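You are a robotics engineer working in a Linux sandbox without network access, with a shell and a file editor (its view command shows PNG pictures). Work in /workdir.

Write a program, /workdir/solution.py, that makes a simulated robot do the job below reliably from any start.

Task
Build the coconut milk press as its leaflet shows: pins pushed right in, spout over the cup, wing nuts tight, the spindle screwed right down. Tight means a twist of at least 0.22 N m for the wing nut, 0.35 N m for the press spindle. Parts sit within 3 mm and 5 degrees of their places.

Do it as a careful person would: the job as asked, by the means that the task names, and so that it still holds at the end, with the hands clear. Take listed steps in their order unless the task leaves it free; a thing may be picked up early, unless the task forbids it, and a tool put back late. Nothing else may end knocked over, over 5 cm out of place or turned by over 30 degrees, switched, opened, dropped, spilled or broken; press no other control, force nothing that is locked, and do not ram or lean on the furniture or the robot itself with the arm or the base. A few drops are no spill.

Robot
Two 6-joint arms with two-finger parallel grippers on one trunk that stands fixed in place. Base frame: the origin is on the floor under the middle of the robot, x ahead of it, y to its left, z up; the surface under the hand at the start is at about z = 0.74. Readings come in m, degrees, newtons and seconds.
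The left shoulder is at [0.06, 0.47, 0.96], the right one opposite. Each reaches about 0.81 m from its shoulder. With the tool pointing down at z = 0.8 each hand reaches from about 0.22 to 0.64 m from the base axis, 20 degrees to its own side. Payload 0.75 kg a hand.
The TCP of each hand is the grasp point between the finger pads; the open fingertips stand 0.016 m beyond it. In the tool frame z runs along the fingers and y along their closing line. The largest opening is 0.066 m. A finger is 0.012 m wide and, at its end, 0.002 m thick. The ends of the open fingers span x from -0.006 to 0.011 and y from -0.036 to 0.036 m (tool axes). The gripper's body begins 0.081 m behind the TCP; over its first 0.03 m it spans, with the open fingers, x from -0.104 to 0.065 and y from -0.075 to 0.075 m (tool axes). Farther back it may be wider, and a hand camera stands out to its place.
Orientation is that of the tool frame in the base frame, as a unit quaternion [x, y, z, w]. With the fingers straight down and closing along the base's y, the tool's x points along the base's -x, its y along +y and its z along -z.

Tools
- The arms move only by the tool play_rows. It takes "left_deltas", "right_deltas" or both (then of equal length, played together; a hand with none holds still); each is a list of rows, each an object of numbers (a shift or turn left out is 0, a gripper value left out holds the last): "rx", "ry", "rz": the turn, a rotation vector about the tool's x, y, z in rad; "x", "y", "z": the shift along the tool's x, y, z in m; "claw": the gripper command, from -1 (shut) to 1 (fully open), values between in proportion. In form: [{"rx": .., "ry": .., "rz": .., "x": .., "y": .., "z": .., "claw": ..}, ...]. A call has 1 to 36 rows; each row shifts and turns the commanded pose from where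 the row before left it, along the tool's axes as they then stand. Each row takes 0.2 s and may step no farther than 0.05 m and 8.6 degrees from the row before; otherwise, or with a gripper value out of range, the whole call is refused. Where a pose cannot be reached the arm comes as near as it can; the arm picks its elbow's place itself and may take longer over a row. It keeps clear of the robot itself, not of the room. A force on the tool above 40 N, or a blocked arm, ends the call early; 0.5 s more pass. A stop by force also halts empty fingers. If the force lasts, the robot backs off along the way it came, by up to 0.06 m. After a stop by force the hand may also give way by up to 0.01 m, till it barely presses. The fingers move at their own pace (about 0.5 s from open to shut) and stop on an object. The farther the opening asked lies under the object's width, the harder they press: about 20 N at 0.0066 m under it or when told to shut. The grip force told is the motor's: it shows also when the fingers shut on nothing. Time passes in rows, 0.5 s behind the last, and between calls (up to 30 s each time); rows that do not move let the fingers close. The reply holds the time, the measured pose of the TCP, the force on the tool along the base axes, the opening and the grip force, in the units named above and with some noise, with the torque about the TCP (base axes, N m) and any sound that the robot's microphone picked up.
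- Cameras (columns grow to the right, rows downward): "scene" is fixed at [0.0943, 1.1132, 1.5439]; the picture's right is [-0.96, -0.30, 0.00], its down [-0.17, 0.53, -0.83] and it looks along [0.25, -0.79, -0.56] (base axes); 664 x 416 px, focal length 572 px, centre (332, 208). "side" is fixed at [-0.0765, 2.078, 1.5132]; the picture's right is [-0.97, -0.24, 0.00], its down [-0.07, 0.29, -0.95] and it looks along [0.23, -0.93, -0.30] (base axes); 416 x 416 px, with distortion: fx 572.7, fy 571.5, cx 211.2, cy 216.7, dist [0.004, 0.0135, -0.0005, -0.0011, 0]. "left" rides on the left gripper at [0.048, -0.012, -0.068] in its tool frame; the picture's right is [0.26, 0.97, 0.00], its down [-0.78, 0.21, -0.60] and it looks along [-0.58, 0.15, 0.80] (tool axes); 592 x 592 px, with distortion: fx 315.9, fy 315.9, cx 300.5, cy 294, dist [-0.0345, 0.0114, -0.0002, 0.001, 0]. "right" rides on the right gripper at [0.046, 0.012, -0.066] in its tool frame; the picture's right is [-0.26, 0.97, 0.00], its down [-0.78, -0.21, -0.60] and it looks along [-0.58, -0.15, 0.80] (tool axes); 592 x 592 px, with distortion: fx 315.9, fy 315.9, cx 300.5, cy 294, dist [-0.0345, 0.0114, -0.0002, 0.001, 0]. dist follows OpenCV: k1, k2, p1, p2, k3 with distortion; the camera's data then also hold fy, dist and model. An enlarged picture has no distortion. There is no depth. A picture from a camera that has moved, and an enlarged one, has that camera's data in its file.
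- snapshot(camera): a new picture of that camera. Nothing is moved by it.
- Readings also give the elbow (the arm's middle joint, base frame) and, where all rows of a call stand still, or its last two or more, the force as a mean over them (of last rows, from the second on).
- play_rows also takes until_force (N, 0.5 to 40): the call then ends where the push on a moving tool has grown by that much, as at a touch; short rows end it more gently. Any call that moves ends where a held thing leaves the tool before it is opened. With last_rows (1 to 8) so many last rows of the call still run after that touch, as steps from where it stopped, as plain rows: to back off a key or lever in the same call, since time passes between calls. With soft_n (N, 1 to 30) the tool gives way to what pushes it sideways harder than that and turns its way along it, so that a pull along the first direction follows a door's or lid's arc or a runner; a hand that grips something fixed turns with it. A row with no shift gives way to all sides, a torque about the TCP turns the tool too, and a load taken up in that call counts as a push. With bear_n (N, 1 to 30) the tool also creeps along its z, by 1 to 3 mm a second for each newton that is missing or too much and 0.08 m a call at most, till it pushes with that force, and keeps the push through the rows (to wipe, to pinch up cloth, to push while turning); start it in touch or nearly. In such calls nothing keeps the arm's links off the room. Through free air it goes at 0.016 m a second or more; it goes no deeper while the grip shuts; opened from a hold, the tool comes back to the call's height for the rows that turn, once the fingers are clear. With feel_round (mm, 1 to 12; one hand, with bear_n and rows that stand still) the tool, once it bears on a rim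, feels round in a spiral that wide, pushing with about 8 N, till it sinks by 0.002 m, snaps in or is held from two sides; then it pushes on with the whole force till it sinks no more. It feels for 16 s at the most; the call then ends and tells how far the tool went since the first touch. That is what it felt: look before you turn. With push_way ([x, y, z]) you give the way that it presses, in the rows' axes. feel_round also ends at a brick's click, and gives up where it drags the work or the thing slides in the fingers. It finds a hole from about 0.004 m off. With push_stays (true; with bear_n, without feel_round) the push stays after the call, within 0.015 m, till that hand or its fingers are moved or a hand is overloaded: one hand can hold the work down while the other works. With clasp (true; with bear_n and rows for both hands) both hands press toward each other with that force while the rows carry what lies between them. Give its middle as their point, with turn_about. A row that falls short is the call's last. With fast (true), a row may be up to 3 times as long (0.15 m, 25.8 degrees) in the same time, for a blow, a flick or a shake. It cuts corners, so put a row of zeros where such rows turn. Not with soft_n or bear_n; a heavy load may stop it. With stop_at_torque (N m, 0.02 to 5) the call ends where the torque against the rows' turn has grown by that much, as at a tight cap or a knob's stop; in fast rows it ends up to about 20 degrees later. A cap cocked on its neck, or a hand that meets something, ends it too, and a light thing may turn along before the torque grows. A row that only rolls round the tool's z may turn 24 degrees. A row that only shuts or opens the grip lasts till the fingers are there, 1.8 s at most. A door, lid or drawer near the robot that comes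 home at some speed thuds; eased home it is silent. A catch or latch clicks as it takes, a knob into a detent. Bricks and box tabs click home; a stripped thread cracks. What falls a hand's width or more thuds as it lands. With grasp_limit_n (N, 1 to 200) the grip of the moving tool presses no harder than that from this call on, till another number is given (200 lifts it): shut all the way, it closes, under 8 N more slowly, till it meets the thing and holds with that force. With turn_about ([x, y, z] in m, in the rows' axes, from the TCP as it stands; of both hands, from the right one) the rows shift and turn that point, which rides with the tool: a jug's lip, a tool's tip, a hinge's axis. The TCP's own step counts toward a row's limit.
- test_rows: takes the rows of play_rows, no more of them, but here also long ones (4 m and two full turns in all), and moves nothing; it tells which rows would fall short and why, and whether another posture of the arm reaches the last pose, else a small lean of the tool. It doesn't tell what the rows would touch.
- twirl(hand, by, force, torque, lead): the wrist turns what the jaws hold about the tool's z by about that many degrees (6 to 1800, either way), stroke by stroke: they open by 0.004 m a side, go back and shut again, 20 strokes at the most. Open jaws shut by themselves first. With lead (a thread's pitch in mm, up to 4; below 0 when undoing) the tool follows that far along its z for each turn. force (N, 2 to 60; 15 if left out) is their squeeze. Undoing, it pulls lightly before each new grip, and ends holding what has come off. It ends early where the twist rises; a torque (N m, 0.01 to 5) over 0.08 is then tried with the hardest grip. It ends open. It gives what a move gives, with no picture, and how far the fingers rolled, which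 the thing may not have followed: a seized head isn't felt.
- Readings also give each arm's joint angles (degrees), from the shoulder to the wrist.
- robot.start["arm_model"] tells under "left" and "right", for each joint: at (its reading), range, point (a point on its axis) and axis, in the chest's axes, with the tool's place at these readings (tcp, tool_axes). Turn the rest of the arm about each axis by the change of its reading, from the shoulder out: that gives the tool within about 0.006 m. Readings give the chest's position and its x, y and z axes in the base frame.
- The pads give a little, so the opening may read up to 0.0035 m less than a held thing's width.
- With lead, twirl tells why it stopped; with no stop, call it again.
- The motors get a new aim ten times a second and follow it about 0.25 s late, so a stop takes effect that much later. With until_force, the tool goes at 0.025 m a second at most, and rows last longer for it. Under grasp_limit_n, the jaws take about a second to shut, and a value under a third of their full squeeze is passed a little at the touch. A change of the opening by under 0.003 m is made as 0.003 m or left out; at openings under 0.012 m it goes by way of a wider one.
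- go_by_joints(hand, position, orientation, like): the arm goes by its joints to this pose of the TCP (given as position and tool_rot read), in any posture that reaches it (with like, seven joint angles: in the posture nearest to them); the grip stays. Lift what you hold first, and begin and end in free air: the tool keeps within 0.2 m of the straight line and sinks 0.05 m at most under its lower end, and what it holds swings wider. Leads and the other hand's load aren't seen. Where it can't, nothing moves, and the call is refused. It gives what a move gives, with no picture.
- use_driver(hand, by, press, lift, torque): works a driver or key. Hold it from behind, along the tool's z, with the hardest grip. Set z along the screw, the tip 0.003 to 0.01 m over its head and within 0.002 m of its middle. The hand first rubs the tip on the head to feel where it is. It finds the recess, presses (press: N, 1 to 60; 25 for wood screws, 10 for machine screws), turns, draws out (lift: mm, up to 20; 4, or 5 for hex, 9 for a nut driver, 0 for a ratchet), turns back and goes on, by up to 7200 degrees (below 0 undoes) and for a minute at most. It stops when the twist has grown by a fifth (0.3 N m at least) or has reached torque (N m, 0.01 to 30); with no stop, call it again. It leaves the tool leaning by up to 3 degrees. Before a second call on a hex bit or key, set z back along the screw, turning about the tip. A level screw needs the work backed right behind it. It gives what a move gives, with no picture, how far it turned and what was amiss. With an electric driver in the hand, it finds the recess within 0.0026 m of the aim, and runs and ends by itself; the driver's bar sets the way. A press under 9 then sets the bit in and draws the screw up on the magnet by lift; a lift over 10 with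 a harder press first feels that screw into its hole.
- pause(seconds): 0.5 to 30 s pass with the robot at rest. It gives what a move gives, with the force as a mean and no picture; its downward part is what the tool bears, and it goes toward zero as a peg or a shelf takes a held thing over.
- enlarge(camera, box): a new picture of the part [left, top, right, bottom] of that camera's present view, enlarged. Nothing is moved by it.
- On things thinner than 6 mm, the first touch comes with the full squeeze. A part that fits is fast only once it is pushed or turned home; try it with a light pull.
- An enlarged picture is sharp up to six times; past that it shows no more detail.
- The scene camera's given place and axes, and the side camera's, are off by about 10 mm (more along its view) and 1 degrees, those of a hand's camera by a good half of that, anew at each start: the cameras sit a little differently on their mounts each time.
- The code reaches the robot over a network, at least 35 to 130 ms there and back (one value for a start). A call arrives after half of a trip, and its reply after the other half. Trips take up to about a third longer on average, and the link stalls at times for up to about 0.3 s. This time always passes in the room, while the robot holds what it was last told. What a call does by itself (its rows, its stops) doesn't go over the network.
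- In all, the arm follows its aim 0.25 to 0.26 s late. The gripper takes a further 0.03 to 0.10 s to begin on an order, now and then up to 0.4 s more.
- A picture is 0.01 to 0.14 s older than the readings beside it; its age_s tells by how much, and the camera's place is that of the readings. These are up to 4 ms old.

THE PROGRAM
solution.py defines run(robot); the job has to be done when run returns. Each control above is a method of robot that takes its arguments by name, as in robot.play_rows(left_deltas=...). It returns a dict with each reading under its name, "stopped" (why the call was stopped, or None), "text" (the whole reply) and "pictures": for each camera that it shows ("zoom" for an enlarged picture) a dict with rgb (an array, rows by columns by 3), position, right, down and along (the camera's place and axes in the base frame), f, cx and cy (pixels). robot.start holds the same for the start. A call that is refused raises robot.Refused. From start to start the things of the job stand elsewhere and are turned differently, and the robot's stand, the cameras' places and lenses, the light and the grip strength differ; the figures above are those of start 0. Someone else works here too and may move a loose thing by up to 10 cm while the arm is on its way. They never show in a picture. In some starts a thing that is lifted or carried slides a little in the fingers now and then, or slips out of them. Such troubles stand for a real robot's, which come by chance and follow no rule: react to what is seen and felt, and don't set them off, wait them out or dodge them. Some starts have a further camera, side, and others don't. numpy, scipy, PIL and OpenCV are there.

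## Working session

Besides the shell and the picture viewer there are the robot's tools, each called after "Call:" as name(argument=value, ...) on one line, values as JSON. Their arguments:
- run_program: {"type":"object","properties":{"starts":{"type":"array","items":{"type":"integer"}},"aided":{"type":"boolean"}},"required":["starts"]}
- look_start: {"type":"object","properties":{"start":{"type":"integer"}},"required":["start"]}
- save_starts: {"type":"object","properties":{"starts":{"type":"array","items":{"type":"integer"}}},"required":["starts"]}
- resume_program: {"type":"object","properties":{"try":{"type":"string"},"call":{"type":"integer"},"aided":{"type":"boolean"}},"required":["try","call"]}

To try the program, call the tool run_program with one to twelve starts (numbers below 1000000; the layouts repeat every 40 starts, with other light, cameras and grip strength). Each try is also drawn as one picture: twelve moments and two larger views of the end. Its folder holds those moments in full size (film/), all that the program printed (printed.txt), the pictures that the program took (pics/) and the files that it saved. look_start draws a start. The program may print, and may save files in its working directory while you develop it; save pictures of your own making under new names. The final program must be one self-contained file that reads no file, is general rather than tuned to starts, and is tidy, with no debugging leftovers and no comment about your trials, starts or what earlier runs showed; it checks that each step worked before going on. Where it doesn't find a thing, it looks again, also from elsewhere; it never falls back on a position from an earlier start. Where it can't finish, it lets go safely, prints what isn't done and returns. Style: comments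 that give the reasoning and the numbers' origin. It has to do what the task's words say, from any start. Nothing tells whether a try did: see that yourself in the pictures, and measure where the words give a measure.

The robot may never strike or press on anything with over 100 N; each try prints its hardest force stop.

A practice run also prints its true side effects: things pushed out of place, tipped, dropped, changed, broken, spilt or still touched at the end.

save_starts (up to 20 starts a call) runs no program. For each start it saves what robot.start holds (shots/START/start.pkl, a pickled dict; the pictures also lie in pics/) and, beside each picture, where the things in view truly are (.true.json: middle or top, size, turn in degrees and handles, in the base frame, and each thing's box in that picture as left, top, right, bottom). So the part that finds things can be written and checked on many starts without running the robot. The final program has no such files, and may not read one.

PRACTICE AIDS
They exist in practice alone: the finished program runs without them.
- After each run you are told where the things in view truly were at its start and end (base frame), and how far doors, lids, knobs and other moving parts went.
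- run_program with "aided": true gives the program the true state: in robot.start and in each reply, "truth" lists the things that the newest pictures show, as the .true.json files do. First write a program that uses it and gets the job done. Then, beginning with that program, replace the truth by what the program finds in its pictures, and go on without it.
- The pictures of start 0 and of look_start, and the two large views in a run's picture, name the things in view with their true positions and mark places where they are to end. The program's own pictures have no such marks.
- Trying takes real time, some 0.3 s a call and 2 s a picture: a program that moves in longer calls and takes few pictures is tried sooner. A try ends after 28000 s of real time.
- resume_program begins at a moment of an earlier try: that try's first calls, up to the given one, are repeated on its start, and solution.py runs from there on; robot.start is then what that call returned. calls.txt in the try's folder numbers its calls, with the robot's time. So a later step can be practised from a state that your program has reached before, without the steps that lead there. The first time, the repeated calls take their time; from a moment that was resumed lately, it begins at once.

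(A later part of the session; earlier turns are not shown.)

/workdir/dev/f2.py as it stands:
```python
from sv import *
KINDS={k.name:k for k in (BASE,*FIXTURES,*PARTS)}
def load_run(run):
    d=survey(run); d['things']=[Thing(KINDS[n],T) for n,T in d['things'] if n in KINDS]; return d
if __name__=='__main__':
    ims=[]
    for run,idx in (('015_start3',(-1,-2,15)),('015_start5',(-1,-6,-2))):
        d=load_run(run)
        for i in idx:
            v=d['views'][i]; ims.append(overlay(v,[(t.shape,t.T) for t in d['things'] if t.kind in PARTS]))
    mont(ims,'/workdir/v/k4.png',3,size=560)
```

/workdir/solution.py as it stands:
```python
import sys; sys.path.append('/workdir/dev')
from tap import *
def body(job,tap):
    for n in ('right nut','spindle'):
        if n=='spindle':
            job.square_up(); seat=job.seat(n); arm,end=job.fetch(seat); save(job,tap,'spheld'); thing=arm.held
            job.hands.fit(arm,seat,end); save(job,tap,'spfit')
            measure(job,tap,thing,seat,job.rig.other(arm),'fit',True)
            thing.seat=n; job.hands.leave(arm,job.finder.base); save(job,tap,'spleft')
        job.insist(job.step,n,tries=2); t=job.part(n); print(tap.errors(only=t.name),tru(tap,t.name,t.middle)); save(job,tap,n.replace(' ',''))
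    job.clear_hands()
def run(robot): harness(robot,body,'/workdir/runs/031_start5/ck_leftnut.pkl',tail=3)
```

```bash
cd /workdir; cat src/75_hands.py
```

```text
# ---------------------------------------------------------------- taking, fitting and leaving parts

class Hands:
    def __init__(self, rig, eyes, finder):
        self.rig, self.eyes, self.finder = rig, eyes, finder

    def reach(self, arm, T, back):
        """Bring the tool to the pose T by way of a point so far behind it."""
        self.rig.travel(arm, arm.posture(moved(T, back)))
        arm.line(T)

    def close_on(self, plan, thing):
        """Put the fingers round a part, after a last look at it, and shut them."""
        arm, bite, kind = plan.arm, plan.bite, thing.kind
        thing.T, arm.tried = plan.start, (kind, bite)
        if arm.width < WIDEST - 3 * MM:
            arm.grip(WIDEST)
        self.rig.travel(arm, arm.posture(thing.T @ bite.G @ shift(z=-HOVER)))
        view = self.eyes.look(arm, thing.middle, thing.shape.size + 0.02)
        if thing.anchor is None and kind is not BASE:
            fit = self.finder.pin_down(view, kind, thing.T, self.eyes.blinds(thing), 4, tries=80)
        else:
            fit = locate(view, thing.shape, [Fit(thing.T, spread(3, 1.5))], self.eyes.blinds(thing), tries=80)
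        self.eyes.drawn.append((view, thing.shape, inv(view.C) @ fit.T))
        off = change(thing.T, fit.T, bite.centre)
        print('   v%d hover %.2f' % (view.n, fit.merit), off / np.repeat([MM, DEG], 3))
        if fit.merit < LIKELY - 0.05:
            raise Lost(thing)
        thing.T = fit.T
        if norm(off[:3]) > 0.012 or norm(off[3:]) > 15 * DEG:
            raise Trouble(f"the {thing.name} lies otherwise than it seemed")
        G = thing.T @ bite.G
        if bite.opening * MM < WIDEST - 3 * MM:
            arm.grip(bite.opening * MM)
        arm.line(G @ shift(z=-0.022))
        arm.settle(G @ shift(z=-0.022), within=1.2 * MM, slack=G[:3, 2], tries=4)
        arm.line(G, step=0.008)
        arm.settle(G, within=1.2 * MM, tries=2)
        if norm(change(arm.T, G)[:3]) > 5 * MM:
            raise Trouble(f"the fingers don't get round the {thing.name}")
        arm.grip(0, grasp_limit_n=kind.squeeze)
        print('   width %.1f of %.1f' % (arm.width / MM, bite.width), change(arm.T, G) / np.repeat([MM, DEG], 3))
        if not -5 < arm.width / MM - bite.width < 3.5:
            raise Trouble(f"the fingers shut to {arm.width / MM:.0f} mm on the {thing.name}")

    def take(self, plan, thing, out):
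        """Pick a part up, and see how it sits in the hand."""
        arm = plan.arm
        self.close_on(plan, thing)
        # The fingers have drawn the part to their middle.
        centre = carry(inv(arm.T) @ thing.T, plan.bite.centre)
        thing.anchor, thing.local, thing.seat = arm, shift(y=-centre[1]) @ inv(arm.T) @ thing.T, None
        arm.held, arm.bite = thing, plan.bite
        if out.any():
            arm.line(moved(arm.T, out), step=0.01)
            self.check_hold(arm)

    def grip_doubt(self, arm, size=1.0):
        """A held part shifts along the pads, and above all swings about the closing line."""
        pivot = lever(arm.held.middle - carry(arm.held.T, arm.bite.centre))
        return pivot @ turned(spread(np.array([1.5, 0.7, 1.5]) * size, np.array([2, 4, 2]) * size), arm.T) @ pivot.T

    def check_hold(self, arm):
        """Measure how a part sits in the hand, which it may have slid in."""
        thing = arm.held
        for size in (1, 3, 7):
            before = thing.local
            gauge = Gauge(self.eyes, arm, thing.middle, {thing: self.grip_doubt(arm, size)})
            gauge.take(self.eyes.look(arm, thing.middle, thing.shape.size + 0.005))
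            if gauge.scores[thing] > LIKELY:
                return
            thing.local = before
        gauge = Gauge(self.eyes, arm, thing.middle, {thing: self.grip_doubt(arm, 2)})
        gauge.take(self.eyes.watch([self.rig.other(arm)], thing.middle, thing.shape.size + 0.015, 0.3, 30, [thing]))
        if gauge.scores[thing] < LIKELY:
            raise Trouble(f"the {thing.name} doesn't show in the hand")

    def leave(self, arm, anchor=None):
        """Let go of a part where it is, and draw the hand back."""
        thing = arm.held
        arm.relax()
        thing.attach(anchor)
        arm.held = arm.tried = None
        arm.grip(arm.bite.opening * MM)
        arm.line(arm.T @ shift(z=-HOVER), step=0.012)

    def put_down(self, arm, T):
        """Set the held part down at the pose T. The last 3 mm make sure that it stands."""
        tool = T @ inv(arm.held.local)
        self.reach(arm, moved(tool, 0.008 * Z), 0.022 * Z)
        arm.settle(moved(tool, 0.008 * Z), within=1.5 * MM, tries=3)
        arm.line(moved(tool, -0.003 * Z), step=0.003)
        self.leave(arm)

    def gauge(self, arm, point, seat, thing, doubt):
        """A Gauge for a part and its seat's guides, which have some play on the base."""
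        doubts = {self.finder.base: spread(2.5, 0.5)}
        for guide in reversed(seat.guides):
            doubts.setdefault(guide, spread(*guide.kind.play))
        if seat.kind is NUT:  # the stud has only 0.7 mm of play in the crosshead's hole
            post, crosshead = seat.guides
            post.attach(crosshead)
            hole = lever(post.middle - carry(post.T, (SHOULDER_Z + 16) * MM * Z))
            doubts[post] = hole @ spread((0.5, 0.5, 0.3), (0.8, 0.8, 1.5)) @ hole.T
        return Gauge(self.eyes, arm, point, {**doubts, thing: doubt}, [*seat.guides, thing])

    def line_up(self, arm, seat):
        """Measure a held part and its seat against each other."""
        thing, way = arm.held, seat.inward
        point = carry(thing.T, seat.tip) + (seat.short(thing) - seat.depth) / 2 * way
        gauge = self.gauge(arm, point, seat, thing, self.grip_doubt(arm))
        gauge.take(self.eyes.look(arm, (point + thing.middle) / 2, max(seat.radius, 0.7 * thing.shape.size)))
        for guide in seat.guides if seat.kind is CROSSHEAD else seat.guides[:1]:
            enough = 0.7 * MM if seat.kind is CROSSHEAD else 0.35 * MM
            doubt = gauge.narrow(thing, guide, way, seat.radius, enough, [self.rig.other(arm)])
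            print('   lined up, doubt %.2f' % (doubt / MM), change(thing.T, seat.place() @ seat.variant(thing.T), seat.tip) / np.repeat([MM, DEG], 3))
            if gauge.scores[thing] < 0.45:
                raise Trouble(f"the {thing.name} doesn't show in the hand")
            if doubt > enough + 0.85 * MM:
                raise Lost(self.finder.base)

    @contextlib.contextmanager
    def base_held_down(self, worker, end):
        """A pin takes about as much force as slides the base. So while one arm works its way to the
        pose 'end', the other presses on the plate with 20 N, which about doubles its friction."""
        rig, base, arm = self.rig, self.finder.base, self.rig.other(worker)
        spots = carry(base.T, np.array([(x, y, PLATE) for x, y in itertools.product((50, -110), (-85, -55, 55, 85))]) * MM)
        leans = [-Z] + [level(a) * np.sin(lean) - Z * np.cos(lean) for lean in (20 * DEG, 35 * DEG) for a in np.arange(12) * np.pi / 6]
        T = np.array([frame(z, level(a), p) for p in spots for z in leans for a in np.arange(8) * np.pi / 4]) @ shift(-PAD_X * MM, 0, -TIP * MM)
        q = arm.posture(moved(T, 0.02 * Z))
        cost = strain(q) + 0.1 * np.nan_to_num(np.abs(q - arm.q)).sum(1) + T[:, 2, 2]
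        busy = worker.balls(np.array([worker.q, worker.posture(end)])).reshape(-1, 4)
        busy = busy[busy[:, 3] > 5 * MM]
        for i in np.argsort(cost)[:np.isfinite(cost).sum()]:
            balls = arm.balls(q[i], 0)
            if ((cdist(balls[:, :3], busy[:, :3]) - busy[:, 3]).min(1) - balls[:, 3]).min() > 0.035 and rig.room(balls) > 0.012 and rig.room(
                    arm.balls(arm.posture(moved(T[i], 0.008 * Z)), 0)) > 0.004 and rig.route(arm, q[i]) is not None:
                break
        else:
            print('   no brace')
            yield
            return
        print('   brace', carry(inv(base.T), T[i, :3, 3]) / MM, T[i, :3, 2])
        tip = np.array([PAD_X, 0, TIP]) * MM
        arm.grip(0, grasp_limit_n=200)
        rig.travel(arm, q[i], make_way=False)
        try:
            arm.line(moved(T[i], -2 * MM * Z), step=4 * MM)
            arm.press([arm.T] * 5, [-Z * force for force in (4, 8, 12, 16, 20)], tip)
            print('   braced', change(T[i], arm.T, tip) / np.repeat([MM, DEG], 3), arm.force)
            yield
        finally:
            worker.relax()
            arm.relax()
            arm.line(moved(arm.T, 0.025 * Z))

    def hook(self, arm, seat, goal):
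        """The posts lean in their sockets by up to 3 mm at the top, each its own way. So the crosshead
        goes onto one stud first, tilted, and draws that along till the other hole is over its stud."""
        local, holes = arm.held.local, np.array([POST_Y * Y, -POST_Y * Y]) * MM
        tops = sorted((carry(post.T, STUD_TOP * MM * Z) for post in seat.guides), key=lambda top: norm(top - carry(goal, holes[0])))
        print('   studs apart %.1f' % (norm(tops[0] - tops[1]) / MM))

        def over(T, i, height):
            return moved(T, tops[i] + height * MM * Z - carry(T, holes[i])) @ inv(local)

        tilted = goal @ turn(X, -3 * DEG)  # the second hole stands 8.4 mm higher than the first
        for i, height, lowered in ((0, 2.5, tilted), (1, 3.4, goal)):
            arm.line(over(tilted, i, height), step=5 * MM)
            arm.settle(over(tilted, i, height), carry(local, holes[i]), slack=Z, tries=8 - 4 * i)
            arm.line(over(lowered, i, -5), step=1.5 * MM)

    def insert(self, arm, seat, goal):
        """Push the held part into its seat. Gives how far it stays short."""
        thing, way = arm.held, seat.inward
        tip, across = carry(thing.local, seat.tip), frame(way, goal[:3, 1])[:3, :2].T

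        def tool(short, aside=np.zeros(2)):
            return moved(goal, aside @ across - short * way) @ inv(thing.local)

        if seat.kind is CROSSHEAD:
            self.hook(arm, seat, goal)
        elif seat.short(thing) > seat.depth:
            arm.line(tool(seat.depth + 2.5 * MM), about=tip)
            arm.settle(tool(seat.depth + 2.5 * MM), tip, slack=way)
            arm.line(tool(max(seat.depth - 7 * MM, -2 * MM)), step=2.5 * MM)
        # A pin is a push fit: at the end it gets a little more force than it slid with.
        force, firm, aside, stalls = 0.0, 10.0 * (seat.kind is PIN), np.zeros(2), 0
        short = min(seat.short(thing) + 3 * MM, seat.depth)
        for _ in range(40):
            before, short = short, seat.short(thing)
            off = across @ change(thing.T, goal, seat.tip)[:3]
            print('      F %.0f short %.1f' % (force, short / MM), off / MM, arm.force)
            inside, moving = short < max(seat.depth - 4.5 * MM, 1.5 * MM), before - short > 0.8 * MM
            home = short < (2 * MM if force >= 3 and not moving else 1.2 * MM)
            if stalls == 2 or home and force >= firm:
                break
            if inside and moving and not force and not firm and short > 2 * MM:
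                arm.line(tool(-2 * MM), step=4 * MM)
                continue
            if firm and short > 2.5 * MM:
                firm = min(force + 2.5, seat.force)
            if not moving or not force or home:
                most = seat.force if inside else min(seat.force, 11)  # on a rim, more would only shove the base
                stalls += force >= most
                force = min(force + 1 + seat.force / 15, most)
            # On the rim it is steered back to the middle; a wriggle helps it over chamfers and friction.
            aside = aside * 0.5 if inside else np.clip(aside + 0.6 * off, -2.5 * MM, 2.5 * MM)
            radius = (seat.wriggle if force > 2 else MM) + stalls * MM
            circle = [] if moving or home else [radius * level(a)[:2] for a in np.arange(6) * np.pi / 3]
            poses = [tool(short - 2 * MM, aside + step) for step in (*circle, 0, 0)]
            arm.press(poses, [force * way] * len(poses), tip)
        return short

    def start_thread(self, arm, seat, goal):
        """Turn a nut or the spindle a little under a light push. Once its thread has caught, it
        doesn't follow the hand up."""
        tip = carry(arm.held.local, seat.tip)
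        poses = [around(goal, goal[:3, 3], -Z * a) @ inv(arm.held.local) for a in np.linspace(0, TWIST, 13)]
        arm.press(poses, [-3 * Z] * len(poses), tip)
        low = arm.T
        arm.trace([moved(low, up * MM * Z) for up in (3, 6, 9)])
        rise = change(low, arm.T, tip)[2]
        print('   thread: short %.1f rise %.1f' % ((carry(low, tip) - goal[:3, 3])[2] / MM, rise / MM), arm.force)
        if rise < 4 * MM:
            arm.trace([low])
        return rise < 4 * MM

    def fit(self, arm, seat, end):
        """Bring the held part to its seat, where it is to have about the pose 'end', and put it in.
        A pin or a thread that has been started goes on from where it is."""
        thing, variant = arm.held, seat.variant(end)

        def before():
            return moved(seat.place() @ variant, -seat.inward * (seat.depth + 0.008)) @ inv(thing.local)

        def started():
            off = change(thing.T, seat.place(), seat.tip)[:3]
            return norm(cross(off, seat.inward)) < 4 * MM and seat.short(thing) < seat.depth - (12 * MM if seat.kind is PIN else 0)

        if not started():
            self.reach(arm, before(), -0.006 * seat.inward)
        for _ in range(3):
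            self.line_up(arm, seat)
            goal = seat.place() @ variant
            with self.base_held_down(arm, goal @ inv(thing.local)) if seat.kind is PIN else contextlib.nullcontext():
                done = False
                try:
                    short = self.insert(arm, seat, goal)
                    done = self.start_thread(arm, seat, goal) if seat.travel else short < 2.5 * MM or seat.kind is PIN and started()
                finally:
                    if not done and not (seat.kind is PIN and started()):
                        arm.line(moved(arm.T, seat.inward * (seat.short(thing) - seat.depth - 0.008)), step=5 * MM)
            if done:
                return
            arm.line(before(), step=5 * MM, about=carry(thing.local, seat.tip))
        raise Trouble(f"the {thing.name} doesn't go into its place")

    def back_off(self, arm):
        """After a mishap, get the hand into free air: upward with a part, else back along the fingers."""
        if self.rig.room(arm.balls()) < 0.015:
            arm.relax()
            if not arm.held:
                arm.grip(arm.width + 0.012)
            arm.line(moved(arm.T, 0.03 * Z) if arm.held else arm.T @ shift(z=-0.035), step=0.008)

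    def inspect(self, thing, seat):
        """Look at a part in its seat. Gives how far it is off, as a shift (mm) and a turn (degrees)."""
        for doubt in (spread(1.5, 1.5), spread(7, 8)):
            gauge = self.gauge(None, thing.middle, seat, thing, doubt)
            gauge.narrow(thing, seat.guides[-1], 0 * Z, max(seat.radius, thing.shape.size + 0.01), 0.6 * MM, self.rig.arms)
            off = change(seat.place() @ shift(z=-seat.travel) @ seat.variant(thing.T), thing.T, thing.shape.middle)
            if len(seat.turns) > 2:  # it may be turned any way about its own axis
                off[3:] = cross(seat.place()[:3, 2], thing.T[:3, 2])
            print('   inspect', thing.name, 'score %.2f' % gauge.scores[thing], off / np.repeat([MM, DEG], 3))
            if gauge.scores[thing] > LIKELY - 0.05:
                return norm(off[:3]) / MM, norm(off[3:]) / DEG
        raise Lost(thing)
```

```bash
cd /workdir; cat src/85_screw.py src/90_job.py
```

```text
# ---------------------------------------------------------------- running threads down

class Thread:
    """A threaded part, in mm: its pitch, the height of its wings and the axis square to them, the
    opening that clears its hub, and how far past the wings' middle the fingertips go. torque is the
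    least that counts as tight (N m)."""

    def __init__(self, pitch, wings, across, opening, past, torque):
        self.pitch, self.wings, self.opening, self.past = (v * MM for v in (pitch, wings, opening, past))
        self.across, self.torque = across, torque


THREADS = {NUT: Thread(1.25, 17, Y, 27, 8, 0.22), SPINDLE: Thread(3, 77, X, 40, 12, 0.35)}


class Fork:
    """Turns a wing nut or the spindle with the half-open fingers standing between its wings: the
    wrist rolls on, lifts clear, rolls back and comes down half a turn behind. Nothing is gripped,
    so the tool may lean, and a few mm off the middle do no harm."""

    END = 120 * DEG   # of a stroke; farther round, the case on the gripper's back nears the forearm
    FREE = 51 * DEG   # from midway between the wings till a finger meets one

    def __init__(self, hands, thing, seat):
        self.hands, self.rig, self.thing, self.seat = hands, hands.rig, thing, seat
        self.thread = THREADS[thing.kind]
        self.friction = [0.12]  # twists read at the wrist while the thread runs free
        self.arm = self.lean = None

    def posture(self, raised):
        """Readings with the fingers midway between the wings, or raised clear above them."""
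        arm, thread = self.arm, self.thread
        centre = carry(self.thing.T, thread.wings * Z) + raised * (thread.past + 0.014 + thread.opening / 2 * np.sin(self.lean)) * Z
        out = unit((centre - arm.shoulder) * [1, 1, 0])
        q = arm.posture(frame(out * np.sin(self.lean) - Z * np.cos(self.lean), cross(Z, out), centre) @ shift(z=thread.past - TIP * MM))
        q[5] = 0
        q[5] = wrap(heading(arm.chain(q).T[:3, 1]) - heading(self.thing.T[:3, :3] @ thread.across) + 35 * DEG, np.pi) - 35 * DEG
        return q

    def come(self):
        """Choose the arm and the least lean that leave room to reach, and go there."""
        options = []
        for self.arm, self.lean in itertools.product(self.rig.arms, np.arange(0, 31, 2.5) * DEG):
            sweep = np.array([[*self.posture(raised)[:5], roll] for raised in (1, 0) for roll in np.linspace(-self.END, self.END, 9)])
            options.append((strain(sweep).max() + (self.lean / (14 * DEG)) ** 2, self.arm, self.lean, sweep))
        cost, self.arm, self.lean, sweep = min(options, key=lambda o: o[0])
        print('   fork', self.arm.name, 'lean %.0f cost %.2f' % (self.lean / DEG, cost))
        if not np.isfinite(cost):
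            raise Trouble(f"no hand reaches over the {self.thing.name}")
        other = self.rig.other(self.arm)
        if self.rig.room(self.arm.balls(sweep), self.rig.things, other).min() < MARGIN:
            self.rig.park(other)
        self.arm.grip(self.thread.opening)
        self.rig.travel(self.arm, self.posture(1))

    def look(self):
        """See how the part stands under the raised hand."""
        thing = self.thing
        for doubt in (spread(2, (0.7, 0.7, 10)), spread(4, (2, 2, 45))):
            gauge = Gauge(self.hands.eyes, self.arm, thing.middle, {thing: doubt})
            gauge.take(self.hands.eyes.look(self.arm, thing.middle, thing.shape.size + 0.015))
            if gauge.scores[thing] > LIKELY:
                wings = carry(thing.T, self.thread.wings * Z)
                thing.T = around(thing.T, wings, cross(thing.T[:3, 2], Z))
                print('   z %.1f' % (wings[2] / MM))
                return
        raise Lost(thing)

    def twist(self):
        return -self.arm.moment @ self.arm.T[:3, 2]

    def tighten(self):
        """Creep on to twice the torque that counts as tight, for the wrist's reading is good only to
        0.1 N m. The seats give: each degree adds about 0.025 N m."""
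        arm, goal, step = self.arm, 2 * self.thread.torque + np.median(self.friction), 3 * DEG
        while arm.aim[5] < self.END + 35 * DEG:
            arm.play(arm.roll(arm.aim[5] + step) + [{}])
            print('      roll %.0f twist %.2f' % (arm.q[5] / DEG, self.twist()))
            if self.twist() > goal:
                return True
            step = np.clip((goal - self.twist()) / 0.03, 2, 8) * DEG
        return False

    def stroke(self):
        """Turn the part by up to half a turn. Tells whether it has come tight."""
        arm, thing, low, tight = self.arm, self.thing, self.posture(0), False
        arm.play(arm.roll(low[5]) + arm.rows(arm.lead(arm.paced(np.linspace([*arm.q[:5], low[5]], low, 8), 0.01))))
        miss = change(arm.T, arm.chain(low).T)[:3]
        if miss[2] > -5 * MM:  # else a finger stands on a wing
            try:
                # At this pace the stop comes some 15 degrees late, about where the part is tight.
                arm.play(arm.roll(self.END, 12 * DEG), stop_at_torque=0.12)
                self.friction.append(self.twist())
            except Trouble as trouble:
                if "torque" not in str(trouble):
                    raise
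                tight = self.tighten()
            ahead = heading(thing.T[:3, :3] @ self.thread.across) - heading(arm.T[:3, 1]) - self.FREE
            thing.T = moved(thing.T, -self.thread.pitch * (ahead % np.pi) / (2 * np.pi) * Z) @ turn(Z, -ahead)
        print('      stroke', miss / MM, 'twist %.2f' % self.friction[-1])
        back = arm.q[5] - 15 * DEG
        arm.play(arm.roll(back) + arm.rows(arm.lead(arm.paced(np.linspace([*arm.q[:5], back], [*self.posture(1)[:5], back], 8), 0.015))))
        if arm.adrift:
            arm.take_aim()
        return tight

    def drive(self):
        """Run the part down and tighten it. False if it doesn't come tight in the turns that takes."""
        self.come()
        for _ in range(int(2 * self.seat.travel / self.thread.pitch) + 8):
            self.look()
            if self.stroke():
                self.look()
                return True
        return False


# ---------------------------------------------------------------- the job

# The leaflet's steps in their order; before them the base is brought within reach.
STEPS = ("cup", "left post", "right post", "left pin", "right pin", "pan", "basket", "plunger", "crosshead",
         "left nut", "right nut", "spindle")


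class Stuck(Exception):
    """The job can't be finished."""


class Job:
    def __init__(self, robot):
        self.rig = Rig(robot)
        self.eyes = Eyes(self.rig)
        self.finder = Finder(self.rig, self.eyes)
        self.planner = Planner(self.rig)
        self.hands = Hands(self.rig, self.eyes, self.finder)
        self.done = []

    def part(self, name):
        """The part that sits in the seat of this name."""
        return next((t for t in self.rig.things if t.seat == name), None)

    def seat(self, name):
        """The leaflet's places, each told from the parts that are there before it."""
        base, side = self.finder.base, 1 if name.startswith("left") else -1
        post = self.part(name.split()[0] + " post")

        def on(thing, x, y, z, turned_by=np.eye(4)):
            return lambda: thing.T @ shift(x * MM, y * MM, z * MM) @ turned_by

        if name == "cup":
            return Seat(name, CUP, on(base, CUP_X, 0, PLATE), [base], 4)
        if name.endswith("post"):
            return Seat(name, POST, on(base, 0, side * POST_Y, PLATE), [base], SOCKET_TOP - PLATE)
        if name.endswith("pin"):
            return Seat(name, PIN, on(base, -SOCKET_X, side * POST_Y, PIN_Z, ALONG_X), [base], 31.2, 24, (0, 0, 31.2), Z, 0.04, force=25)
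        if name == "pan":
            return Seat(name, PAN, on(base, 0, 0, RECESS_Z), [base], 8.7, radius=0.09)
        if name == "basket":
            return Seat(name, BASKET, on(self.part("pan"), 0, 0, PAN_FLOOR), [self.part("pan")], 6.5, radius=0.07)
        if name == "plunger":
            return Seat(name, PLUNGER, on(self.part("basket"), 0, 0, 0), [self.part("basket")], 65, radius=0.06)
        if name == "crosshead":
            posts = [self.part("left post"), self.part("right post")]

            def across():
                left, right = (carry(p.T, (SHOULDER_Z + 20) * MM * Z) for p in posts)
                return frame(base.T[:3, 2], left - right, (left + right) / 2) @ shift(z=-20 * MM)

            return Seat(name, CROSSHEAD, across, posts, STUD_TOP - SHOULDER_Z, radius=0.105, wriggle=3.5)
        crosshead = self.part("crosshead")
        # Both threads start a few mm inside their mouths.
        if name.endswith("nut"):
            return Seat(name, NUT, on(post, 0, 0, STUD_TOP - 3.5), [post, crosshead], 3.5, 24, radius=0.035, wriggle=2.5, travel=8.5)
        return Seat(name, SPINDLE, on(crosshead, 0, 0, 22), [crosshead], 4, 24, travel=36.4)

    def put_aside(self, arm, T):
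        """Put the held part down at the pose T, and see how it has come to lie."""
        thing = arm.held
        self.hands.put_down(arm, T)
        self.rig.things.remove(thing)
        try:
            fit = self.finder.close_up(thing.kind, thing.T)
        finally:
            self.rig.things.append(thing)
        print('   put down %.2f' % fit.merit, change(thing.T, fit.T) / np.repeat([MM, DEG], 3))
        if fit.merit < LIKELY:
            raise Lost(thing)
        thing.T = fit.T

    def tow(self):
        tower = Tower(self.rig, self.hands, self.planner)
        for _ in range(5):
            if arm := self.holder():
                self.put_aside(arm, self.planner.aside(arm))
            arm, bite, poses, near = tower.choose()
            print('tow', tower.awkwardness(self.finder.base.T), arm and (arm.name, bite.centre, poses[-1][:2, 3], tower.awkwardness(poses[-1]), [t.name for t in near]))
            if not arm:
                return
            if near:
                thing, source = near[0], self.planner.source(near[0])
                plan = self.planner.detour(source, keep_off=lambda p: norm(poses[:, :2, 3] - p[:2], axis=1).min() < 0.18 + thing.shape.size)
                if not plan.arm:
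                    tower.fixed.append(thing)
                    continue
                self.hands.take(plan, thing, source.out)
                self.put_aside(plan.arm, plan.end)
            else:
                tower.pull(arm, bite, poses)
                self.finder.relocate(arm)

    def holder(self):
        return next((arm for arm in self.rig.arms if arm.held), None)

    def fetch(self, seat):
        """Get a part for a seat into a hand that can put it in. Gives the arm and the part's pose there."""
        planner = self.planner
        for _ in range(4):
            if arm := self.holder():
                end = planner.onward(arm, planner.target(arm.held, seat)) if arm.held.kind is seat.kind else None
                if end is not None and arm.bite.penalty < 1.5:
                    return arm, end
                self.put_aside(arm, planner.aside(arm))
            if all(t.seat for t in self.finder.found(seat.kind)):
                self.finder.find([seat.kind])
            loose = [t for t in self.finder.found(seat.kind) if not t.seat]
            if not loose:
                raise Stuck(f"no loose {seat.kind.name} is to be seen")
            # One that went in only part of the way comes first.
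            begun = [t for t in loose if t.anchor]
            sources = [Spot(self.rig, t, t.T @ t.kind.symmetries, -seat.inward * (seat.depth + 0.014) * (t.kind not in (PIN, *THREADS))) for t in begun]
            t0 = time.time()
            options = [(planner.move(source, planner.target(source.thing, seat)), source) for source in sources or map(planner.source, loose)]
            plan, source = min(options, key=lambda o: o[0].cost)
            print(seat.name, 'plan %.2f' % plan.cost, plan.arm and (plan.arm.name, plan.bite.centre / MM, round(angle(plan.start[:3, :3] @ plan.bite.G[:3, 2], -Z) / DEG), round(angle(plan.end[:3, :3] @ plan.bite.G[:3, 2], -Z) / DEG)), '%.1fs' % (time.time() - t0))
            if plan.cost > 3 and not begun:
                detour = planner.detour(source, planner.target(source.thing, seat))
                print('   detour %.2f' % detour.cost, detour.arm and (detour.arm.name, detour.end[:3, 3], detour.end[2, :3]), '%.1fs' % (time.time() - t0))
                if detour.cost + 1.5 < plan.cost:
                    self.hands.take(detour, source.thing, source.out)
                    self.put_aside(detour.arm, detour.end)
                    continue
            if not plan.arm:
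                raise Stuck(f"no hold takes the {seat.kind.name} to its place")
            self.hands.take(plan, source.thing, source.out)
            return plan.arm, plan.end
        raise Trouble(f"the {seat.kind.name} doesn't come to lie within reach")

    def sits(self, name):
        """Whether a part is within the job's 3 mm and 5 degrees of its place; a pin has to be right in."""
        thing, seat = self.part(name), self.seat(name)
        off, turned_by = self.hands.inspect(thing, seat)
        return off < 2.8 and turned_by < 4.5 and (thing.kind is not PIN or seat.short(thing) < 1.3 * MM)

    def square_up(self):
        """Each measurement leaves some of the arm's error in the things. So start from how they must
        be: the base flat on the table, and the parts that guide others in the middle of their play."""
        base = self.finder.base
        base.T = pose(rot(heading(base.T[:3, 0]) * Z), (*base.T[:2, 3], TABLE))
        for name in self.done:
            thing, seat = self.part(name), self.seat(name)
            thing.attach(base)
            if thing.kind in (POST, PAN, BASKET, CROSSHEAD):
                thing.T = seat.place() @ seat.variant(thing.T)

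    def step(self, name):
        self.square_up()
        seat = self.seat(name)
        if not self.part(name):
            arm, end = self.fetch(seat)
            thing = arm.held
            self.hands.fit(arm, seat, end)
            thing.seat = name
            self.hands.leave(arm, self.finder.base)
        thing = self.part(name)
        tight = not seat.travel or Fork(self.hands, thing, seat).drive()
        if not (tight and (self.sits(name) or self.sits(name))):  # a second look, before it is taken again
            thing.seat = None
            raise Trouble(f"the {thing.name} doesn't sit right")
        self.done.append(name)

    def recover(self, trouble):
        """Get the hands free, and find out where things are now."""
        lost = [trouble.thing] if isinstance(trouble, Lost) else []
        for arm in self.rig.arms:
            if arm.held and arm.width < 0.8 * MM:  # the fingers have shut on nothing
                lost.append(arm.held)
                arm.held.attach(None)
                self.rig.things.remove(arm.held)
                arm.held = None
            elif arm.tried and not lost:  # next time, holds unlike this one come first
                for bite in arm.tried[0].bites:
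                    bite.penalty += 0.8 * (norm(change(bite.G, arm.tried[1].G)[3:]) < 25 * DEG)
            arm.tried = None
            self.hands.back_off(arm)
        for thing in lost:
            self.finder.find_again(thing)
        if arm := self.holder():
            try:
                self.hands.check_hold(arm)
            except Trouble:
                self.put_aside(arm, self.planner.aside(arm))

    def insist(self, action, *arguments, tries=6):
        """Try something till it works, recovering after each mishap."""
        trouble = None
        for _ in range(tries):
            try:
                if trouble:
                    self.recover(trouble)
                return action(*arguments)
            except Trouble as caught:
                trouble = caught
                print(f"Trouble: {trouble}.")
        raise Stuck(trouble)

    def build(self):
        self.insist(self.finder.survey, tries=3)
        with contextlib.suppress(Stuck):  # the arms may reach the base where it is, if awkwardly
            self.insist(self.tow, tries=4)
        for name in STEPS:
            self.insist(self.step, name)

    def clear_hands(self):
        """Put down what is still held, and take both arms out of the way."""
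        for arm in self.rig.arms:
            with contextlib.suppress(Trouble):
                self.hands.back_off(arm)
                if arm.held:
                    self.hands.put_down(arm, self.planner.aside(arm))
            with contextlib.suppress(Trouble):
                self.rig.park(arm)


def run(robot):
    job = Job(robot)
    try:
        job.build()
    except Stuck as reason:
        print(f"Giving up: {reason}.")
    job.clear_hands()
    undone = [name for name in STEPS if name not in job.done]
    print(f"Not done: {', '.join(undone)}." if undone else "The press is built.")
```

```bash
cd /workdir; cat dev/tap.py; cat dev/load.py dev/ed.py mont.py tr.py; ls dev runs | head -120
```

```text
# development helpers: loads the sources, draws overlays, saves views
import load, pickle, os
load.sources(globals())
def overlay(view,items,scale=1):
    im=np.ascontiguousarray(view.rgb[...,::-1]).copy()
    if scale!=1: im=cv2.resize(im,None,fx=scale,fy=scale,interpolation=cv2.INTER_CUBIC)
    cols=[(0,255,0),(255,0,255),(255,255,0),(0,255,255),(255,0,0),(0,128,255)]
    for k,(shape,T) in enumerate(items):
        for u,v in (Trace(view,shape,T,(),1500).uv+.5)*scale-.5: cv2.circle(im,(int(u*8+4),int(v*8+4)),5,cols[k%6],-1,cv2.LINE_AA,3)
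    return im
def pack(v): return dict(png=cv2.imencode('.png',v.rgb)[1],f=v.f,cx=v.centre[0]+.5,cy=v.centre[1]+.5,C=v.C,blinds=[(('F',[w for w in range(67) if fingers_shape(w) is s][0]) if s not in (BODY,LINK) else ('B' if s is BODY else 'L',0),T,m) for s,T,m in v.blinds])
def unpack(d):
    v=View(dict(d,rgb=cv2.imdecode(d['png'],1)),d['C']); v.blinds=[(fingers_shape(k[1]) if k[0]=='F' else BODY if k[0]=='B' else LINK,T,m) for k,T,m in d['blinds']]; return v
NAMES={'base':'press base','cup':'white milk cup','pan':'drip pan','basket':'press basket','plunger':'press plunger','post':'press post','pin':'locking pin','crosshead':'press crosshead','wing nut':'wing nut','spindle':'press spindle','frame board':'press frame board','basket board':'press basket board','leaflet':'press leaflet'}
class Tap:
    """wraps rig/eyes: counts calls, keeps truth and views"""
    def __init__(s,rig,eyes):
        s.rig,s.eyes,s.truth,s.views,s.calls,s.t0=rig,eyes,{},[],0,time.time(); s.last={}; s.data=[]
        s.note(rig.robot.start); call,look=rig.call,eyes.look
        def tcall(m,**a):
            s.calls+=1; r=call(m,**a); s.note(r); s.last=r; s.data.append((s.calls,m,[(x.aim.copy(),x.q.copy(),x.force,x.moment) for x in rig.arms])); return r
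        def tlook(*a,**k):
            v=look(*a,**k); v.n=len(s.views); s.views.append(pack(v)); return v
        rig.call,eyes.look=tcall,tlook
    def note(s,r):
        by={}
        for t in r.get('truth',[]) or []: by.setdefault(t['name'],[]).append(t)
        for n,ts in by.items():
            old=[o for o in s.truth.get(n,[]) if all(norm(np.subtract(o['centre'],t['centre']))>.01 for t in ts)]
            s.truth[n]=(ts+old)[:2 if n in('press post','locking pin','wing nut') else 1]
    def errors(s,only=None):
        out=[]
        for t in s.rig.things:
            if NAMES.get(t.name) in s.truth and (only is None or t.name in(only,'base')):
                d=min((t.middle-x['centre'] for x in s.truth[NAMES[t.name]]),key=norm)*1e3
                out.append('%s %s%s'%(t.name,np.round(d,1).tolist(),' WRONG' if norm(d)>15 else ''))
        return '; '.join(out)
KINDS={k.name:k for k in (BASE,*FIXTURES,*PARTS)}
def save(job,tap,name):
    rig=job.rig; th=[t for t in rig.things if t.name in KINDS]
    ref=lambda a: None if a is None else ('arm',rig.arms.index(a)) if isinstance(a,Arm) else ('thing',th.index(a))
    d=dict(calls=tap.calls,things=[(t.name,t.local,ref(t.anchor),t.seat) for t in th],
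      arms=[{k:v for k,v in vars(a).items() if k not in('rig','held','bite','tried')}|dict(held=th.index(a.held) if a.held else None,bite=vars(a.bite) if getattr(a,'bite',None) else None) for a in rig.arms],
      sightings=[(rig.arms.index(s[0]),*s[1:]) for s in job.eyes.sightings],spell=job.eyes.spell,doubt=job.eyes.doubt,extra=getattr(job,'extra',None),done=job.done)
    pickle.dump(d,open(f'ck_{name}.pkl','wb')); print('== checkpoint',name,'call',tap.calls,'t',int(time.time()-tap.t0))
def restore(robot,path):
    d=pickle.load(open(path,'rb')); start=robot.start
    fake=dict(pictures={h:a['lens'] for h,a in zip(HANDS,d['arms'])})
    for h in HANDS: fake|={h+'_joint angles':[0,20,0,70,0,80,0],h+'_position':np.zeros(3),h+'_contact_force':np.zeros(3),h+'_moment':np.zeros(3),h+'_grip_width':0}
    robot.start=fake; job=Job(robot); robot.start=start; rig=job.rig
    th=[Thing(KINDS[n],T) for n,T,_,_ in d['things']]
    for t,(_,_,r,seat) in zip(th,d['things']): t.anchor=None if r is None else rig.arms[r[1]] if r[0]=='arm' else th[r[1]]; t.seat=seat
    rig.things+=th; job.finder.base=job.finder.found(BASE)[0]
    for a,v in zip(rig.arms,d['arms']):
        vars(a).update(v); a.held=None if v['held'] is None else th[v['held']]; a.bite=Bite(**v['bite']) if v['bite'] else None
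    job.eyes.sightings=[(rig.arms[s[0]],*s[1:]) for s in d['sightings']]; job.eyes.spell=d['spell']; job.eyes.doubt=d['doubt']; job.extra=d.get('extra'); job.done=d.get('done') or [n for n in STEPS if job.part(n)]
    return job,d['calls']
def dump_drawn(job):
    os.makedirs('ov',exist_ok=True); by={}
    for v,s,T in job.eyes.drawn: by.setdefault(id(v),(v,[]))[1].append((s,v.C@T))
    for v,items in by.values(): cv2.imwrite('ov/%03d.jpg'%v.n,overlay(v,items))
    job.eyes.drawn.clear()
def harness(robot,body,ck=None,limit=2500,tail=25):
    import traceback,sys
    load.watchdog(limit); out=sys.stdout; sys.stdout=open('log.txt','w',buffering=1)
    job,calls=restore(robot,ck) if ck else (Job(robot),0)
    tap=Tap(job.rig,job.eyes); tap.calls=calls
    try: body(job,tap)
    except Exception: traceback.print_exc(file=sys.stdout,limit=-4)
    try: dump_drawn(job); pickle.dump(tap.views,open('views.pkl','wb')); pickle.dump(tap.data,open('data.pkl','wb')); save(job,tap,'end')
    except Exception: traceback.print_exc(file=sys.stdout,limit=-4)
    sys.stdout=out; print(''.join(open('log.txt').readlines()[-tail:]))
def offline(path):
    import mock
    m=mock.Mock(0); job,_=restore(m,path if path[0]=='/' else '/workdir/runs/'+path)
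    for a in job.rig.arms: m.q[a.name]=a.q.copy(); m.w[a.name]=a.width
    return job
def worst(rig,balls,skip=(),arm=None):
    r=[(round(float(rig.room(balls,skip=[o for o in rig.things if o is not t]).min()/MM),1),t.name) for t in rig.standing(skip)]
    if arm: r.append((round(float(rig.room(balls,skip=rig.things,arm=arm).min()/MM),1),'arm'))
    return sorted(r)[:3]
def tru(tap,name,near):
    t=min(tap.truth[NAMES[name]],key=lambda x:norm(near-x['centre'])); return {k:v for k,v in t.items() if k not in('box','name','size')}
def measure(job,tap,thing,seat,cam,msg='',move=False):
    g=job.hands.gauge(thing.anchor if isinstance(thing.anchor,Arm) else None,thing.middle,seat,thing,spread(2,(3,3,12)))
    v=job.eyes.watch([cam],thing.middle,.04,.22,30,[thing]) if move else job.eyes.look(cam,thing.middle,thing.shape.size+.015)
    g.take(v); L=inv(job.part('crosshead').T)@thing.T; t=tru(tap,thing.name,thing.middle)
    print('M',msg,'score %.2f'%g.scores[thing],'xyz',L[:3,3]/MM,'tilt %.1f yaw %.0f'%(angle(L[:3,2],Z)/DEG,heading(thing.T[:3,0])/DEG),'| true',t['centre'],t['yaw'],t['tilt'],t['foot_top_z'])
# loads the solution's sources into the caller's globals (development only)
import os; os.environ['OMP_NUM_THREADS']=os.environ['OPENBLAS_NUM_THREADS']='1'
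import glob, sys
def sources(g,upto='99'):
    for f in sorted(glob.glob('/workdir/src/*.py')):
        if os.path.basename(f)[:2]<=upto: exec(compile(open(f).read(),f,'exec'),g)
    g['np'].set_printoptions(precision=2,suppress=True,linewidth=200)
def watchdog(sec):
    import threading, faulthandler
    def bark():
        print('WATCHDOG after',sec,'s'); faulthandler.dump_traceback(file=sys.stdout); sys.stdout.flush(); os._exit(3)
    t=threading.Timer(sec,bark); t.daemon=True; t.start()
def sub(p,a,b):
    p='/workdir/src/'+p; s=open(p).read(); assert s.count(a)==1,(p,a,s.count(a)); open(p,'w').write(s.replace(a,b))
def cut(p,a,b,new):
    p='/workdir/src/'+p; s=open(p).read(); i=s.index(a); j=s.index(b,i) if b else len(s); open(p,'w').write(s[:i]+new+s[j:])
import sys, cv2, numpy as np
def mont(files, out, cols=2, rot=False, size=None, label=True):
    ims=[]
    for f in files:
        im=cv2.imread(f) if isinstance(f,str) else f
        if rot: im=np.ascontiguousarray(im[::-1,::-1])
        if size: 
            s=size/max(im.shape[:2]); im=cv2.resize(im,None,fx=s,fy=s,interpolation=cv2.INTER_AREA if s<1 else cv2.INTER_CUBIC)
        if label and isinstance(f,str):
            im=im.copy(); t=f.split('/'); t=(t[-3] if len(t)>2 else '')+'/'+t[-1]
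            cv2.putText(im,t,(3,12),0,0.4,(0,255,255),1)
        ims.append(im)
    h=max(i.shape[0] for i in ims); w=max(i.shape[1] for i in ims)
    rows=(len(ims)+cols-1)//cols
    M=np.zeros((rows*h,cols*w,3),np.uint8)
    for k,i in enumerate(ims):
        M[k//cols*h:k//cols*h+i.shape[0],k%cols*w:k%cols*w+i.shape[1]]=i
    cv2.imwrite(out,M)
if __name__=="__main__":
    import argparse
    a=argparse.ArgumentParser(); a.add_argument('out'); a.add_argument('files',nargs='+'); a.add_argument('-c',type=int,default=2); a.add_argument('-r',action='store_true'); a.add_argument('-s',type=int)
    a=a.parse_args(); mont(a.files,a.out,a.c,a.r,a.s)
import json,glob,pickle,numpy as np
def truth(s):
    out=[]
    for f in sorted(glob.glob(f'/workdir/shots/{s}/pics/*.true.json')):
        for t in json.load(open(f))['things']:
            if not any(o['name']==t['name'] and o['centre']==t['centre'] for o in out): out.append(t)
    return out
def start(s): return pickle.load(open(f'/workdir/shots/{s}/start.pkl','rb'))
dev:
__pycache__
c1.py
c2.py
calib.pkl
dd.py
dry.py
ed.py
f1.py
f2.py
fing.pkl
fr.py
fr2.py
fr3.py
fr4.py
k0.py
load.py
m_base.py
m_base2.py
m_base3.py
m_base4.py
m_fing.py
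m_fing2.py
m_parts.py
meas.py
mock.py
p1.py
p2.py
q1.py
q2.py
q3.py
q4.py
r1.py
sv.py
tap.py

runs:
003_start0
004_start0
005_start0
005_start23
005_start7
006_start10
006_start4
007_start0
008_start0
009_start0
009_start10
009_start4
009_start7
010_start0
010_start7
011_start7
012_start7
013_start1
013_start2
014_start1
015_start2
015_start3
015_start5
015_start6
016_start3
016_start5
017_start5
018_start5
019_start5
020_start5
021_start5
022_start5
023_start5
024_start5
025_start5
026_start5
027_start5
028_start5
029_start5
030_start5
031_start5
032_start5
```

```bash
cd /workdir; cat dev/p1.py; cat dev/mock.py | head -80; grep -v '^     doubt\|^      v' runs/032_start5/log.txt | tail -70
```

```text
# offline check of the planner on a surveyed start
from f2 import *
import mock
def world(run):
    d=load_run(run); job=Job(mock.Mock(0)); job.rig.things+=d['things']; job.finder.base=job.finder.found(BASE)[0]; return job
def dry(job):
    tower=Tower(job.rig,job.hands,job.planner); planner=job.planner; base=job.finder.base
    for _ in range(5):
        t0=time.time(); arm,bite,poses,near=tower.choose()
        print('tow %.1f'%tower.awkwardness(base.T),base.T[:2,3],arm and (arm.name,bite.centre,poses[-1][:2,3],round(heading(poses[-1][:3,0])/DEG),round(tower.awkwardness(poses[-1]),1),[t.name for t in near]),'%.1fs'%(time.time()-t0))
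        if not arm: break
        if near:
            plan=planner.detour(planner.source(near[0]),keep_off=lambda p: norm(poses[:,:2,3]-p[:2],axis=1).min()<.18+near[0].shape.size); near[0].T=plan.end; print('  clear',plan.cost,plan.end[:3,3],'%.1fs'%(time.time()-t0)); continue
        base.T=poses[-1]
    for name in ('cup','left post','right post','left pin','right pin','pan','basket','plunger','crosshead','left nut','right nut','spindle'):
        seat=job.seat(name); t0=time.time()
        for _ in range(2):
            loose=[t for t in job.finder.found(seat.kind) if not t.seat]
            plan,thing=min(((planner.move(planner.source(t),planner.target(t,seat)),t) for t in loose),key=lambda o:o[0].cost)
            print(name,'%.2f'%plan.cost,plan.arm and (plan.arm.name,plan.bite.centre/MM,round(angle(plan.start[:3,:3]@plan.bite.G[:3,2],-Z)/DEG),round(angle(plan.end[:3,:3]@plan.bite.G[:3,2],-Z)/DEG)),'%.1fs'%(time.time()-t0))
            if plan.cost<=3: break
            d=planner.detour(planner.source(thing),planner.target(thing,seat)); print('   detour %.2f'%d.cost,d.arm and (d.arm.name,d.end[:3,3],d.end[2,:3]),'%.1fs'%(time.time()-t0))
            if d.cost+1.5>=plan.cost: break
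            thing.T=d.end
        thing.T=seat.place(); thing.attach(seat.guides[0]); thing.seat=name
if __name__=='__main__':
    for r in sys.argv[1:]: dry(world(r))
# minimal stand-in robot: ideal arms, checks row limits
import load; load.sources(globals(),'40')
import sys; sys.path.append('/workdir'); from tr import start
class Mock:
    class Refused(Exception): pass
    def __init__(s,n):
        s.start=start(n); s.sh={h:np.array([.06,.47*(1 if h=='left' else -1),.96]) for h in HANDS}; s.sg={h:np.array([k,1,1,k,1,k]) for h,k in zip(HANDS,(-1,1))}
        s.q={h:np.array(s.start[h+'_joint angles'])[[0,1,3,4,5,6]]*DEG*s.sg[h] for h in HANDS}; s.w={h:.066 for h in HANDS}; s.t=0; s.calls=0
    def reply(s):
        r=dict(stopped=None,text='',time_s=s.t); s.calls+=1
        for h in HANDS:
            r[h+'_joint angles']=np.insert(s.q[h]*s.sg[h]/DEG,2,0); r[h+'_position']=Chain(s.sh[h],s.q[h]).T[:3,3]; r[h+'_contact_force']=r[h+'_moment']=np.zeros(3); r[h+'_grip_width']=s.w[h]
        return r
    def goto(s,h,T):
        o=joints_for(s.sh[h],T); q=o; assert np.isfinite(q).all(); s.q[h]=q
    def play_rows(s,**k):
        for h in HANDS:
            rows=k.get(h+'_deltas',[]); assert len(rows)<=36
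            for r in rows:
                v=np.array([r.get(x,0) for x in('x','y','z','rx','ry','rz')]); assert norm(v[:3])<=.05 and norm(v[3:])<=(8.6 if v[:5].any() else 24)*DEG
                s.goto(h,Chain(s.sh[h],s.q[h]).T@pose(rot(v[3:]),v[:3])); s.t+=.2
                if 'claw' in r: s.w[h]=.033*(r['claw']+1)
        s.t+=.6; return s.reply()
    def go_by_joints(s,hand,position,orientation,like=None):
        o=np.array(orientation); s.goto(hand,pose(rot(unit(o[:3])*2*np.arctan2(norm(o[:3]),o[3])),position)); return s.reply()
    def enlarge(s,camera,box):
        assert 0<=box[0]<box[2]<=592 and 0<=box[1]<box[3]<=592,box
        r=s.reply(); r['pictures']={'zoom':s.start['pictures'][camera]}; return r
    def pause(s,seconds): s.t+=seconds; return s.reply()
if __name__=='__main__':
    import runpy, os; os.chdir('/tmp'); m=Mock(0); runpy.run_path('/workdir/solution.py')['run'](m); print(m.t,m.calls)
   z 928.1
      stroke [ 1.79 -1.5  -2.62] twist 0.13
   z 927.5
      stroke [ 1.1  -0.77 -2.23] twist 0.09
   z 927.3
      stroke [ 0.78 -1.27 -2.21] twist 0.10
   z 926.4
      stroke [ 1.08 -2.1  -3.34] twist 0.15
   z 925.8
      stroke [-0.07 -2.   -2.52] twist 0.13
   z 925.0
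      stroke [ 0.21 -1.41 -3.21] twist 0.08
   z 924.6
      stroke [-0.22 -2.14 -2.98] twist 0.14
   z 924.1
      stroke [ 0.83 -1.14 -3.71] twist 0.10
   z 923.6
      roll 55 twist 0.22
      roll 63 twist 0.55
      roll 65 twist 0.58
      stroke [ 0.69 -1.71 -3.14] twist 0.10
   z 922.6
   inspect wing nut score 0.76 [-0.12 -0.14 -0.45 -0.61  0.36  0.  ]
base [-3.7, -0.5, -1.5]; wing nut [-7.5, -0.8, 1.5]; wing nut [-4.1, -0.7, -1.2] {'centre': [0.368, -0.111, 0.917], 'yaw': -144.0, 'tilt': 0, 'foot_top_z': [0.906, 0.929]}
== checkpoint rightnut call 689 t 329
spindle plan 0.89 ('right', array([ 0.,  0., 50.]), 23, 60) 0.1s
   v20 hover 0.81 [ 0.31 -0.39  1.66 -0.76 -0.22 -0.6 ]
   width 23.4 of 24.0 [-1.21  0.08  0.26  0.12  0.13  0.22]
== checkpoint spheld call 701 t 342
   lined up, doubt 0.20 [-0.23  1.57 -7.    1.29 -0.42  0.5 ]
      F 0 short -1.5 [ 0.28 -0.15] [0.1 1.  0.2]
   thread: short -11.6 rise 0.2 [ 3.3  4.5 -8.4]
== checkpoint spfit call 715 t 385
M fit score 0.78 xyz [0.15 1.23 5.96] tilt 1.8 yaw 79 | true [0.38, -0.034, 0.94] 169.0 2 [0.896, 0.984]
== checkpoint spleft call 720 t 398
   fork right lean 5 cost 0.40
   z 967.6
      stroke [-1.71  0.53  0.17] twist 0.14
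   z 963.6
      stroke [-0.76  1.22  1.04] twist 0.17
   z 962.2
      stroke [ 0.34 -0.69  0.76] twist 0.18
   z 960.9
      stroke [ 0.01 -0.98  0.03] twist 0.17
   z 960.0
      stroke [0.67 0.16 1.21] twist 0.13
   z 959.2
      stroke [ 0.06 -0.86  0.38] twist 0.15
   z 958.1
      stroke [-0.59  0.39 -0.37] twist 0.15
   z 957.3
      stroke [ 0.86 -0.79  2.82] twist 0.12
   z 956.4
      stroke [ 0.62 -0.95 -1.91] twist 0.18
   z 955.4
      stroke [ 0.84 -1.23  1.21] twist 0.14
   z 954.3
      stroke [-0.57 -1.09 -1.19] twist 0.15
   z 953.7
      roll 98 twist 0.14
      roll 105 twist 0.61
      roll 113 twist 0.78
      roll 115 twist 0.76
      roll 117 twist 1.40
      stroke [-0.26 -0.03 -0.74] twist 0.15
   z 952.3
   inspect spindle score 0.87 [ 0.11 -0.06  0.54  0.02  0.05  0.  ]
base [-3.0, -0.5, -2.5]; spindle [-3.1, 0.1, -2.8] {'centre': [0.381, -0.033, 0.919], 'yaw': 169.0, 'tilt': 0, 'foot_top_z': [0.876, 0.962]}
== checkpoint spindle call 783 t 636
== checkpoint end call 784 t 638
```

```bash
cd /workdir; df -h . /tmp | cat; du -sh runs runs/032_start5 runs/032_start5/*; ls runs/032_start5/pics | head -5; ls runs/032_start5/pics | wc -l; free -m; nproc; cat runs/032_start5/printed.txt | tail -30 | cut -c1-300
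```

```text
Filesystem      Size  Used Avail Use% Mounted on
/dev/vda        252G  2.7G   79G   4% /
/dev/vda        252G  2.7G   79G   4% /
979M	runs
663_zoom.json
663_zoom.png
666_zoom.json
666_zoom.png
675_zoom.json
82
               total        used        free      shared  buff/cache   available
Mem:            3984         245        3817          13          91        3739
Swap:              0           0           0
2
base [-3.0, -0.5, -2.5]; spindle [-3.1, 0.1, -2.8] {'centre': [0.381, -0.033, 0.919], 'yaw': 169.0, 'tilt': 0, 'foot_top_z': [0.876, 0.962]}
== checkpoint spindle call 783 t 636
== checkpoint end call 784 t 638
```

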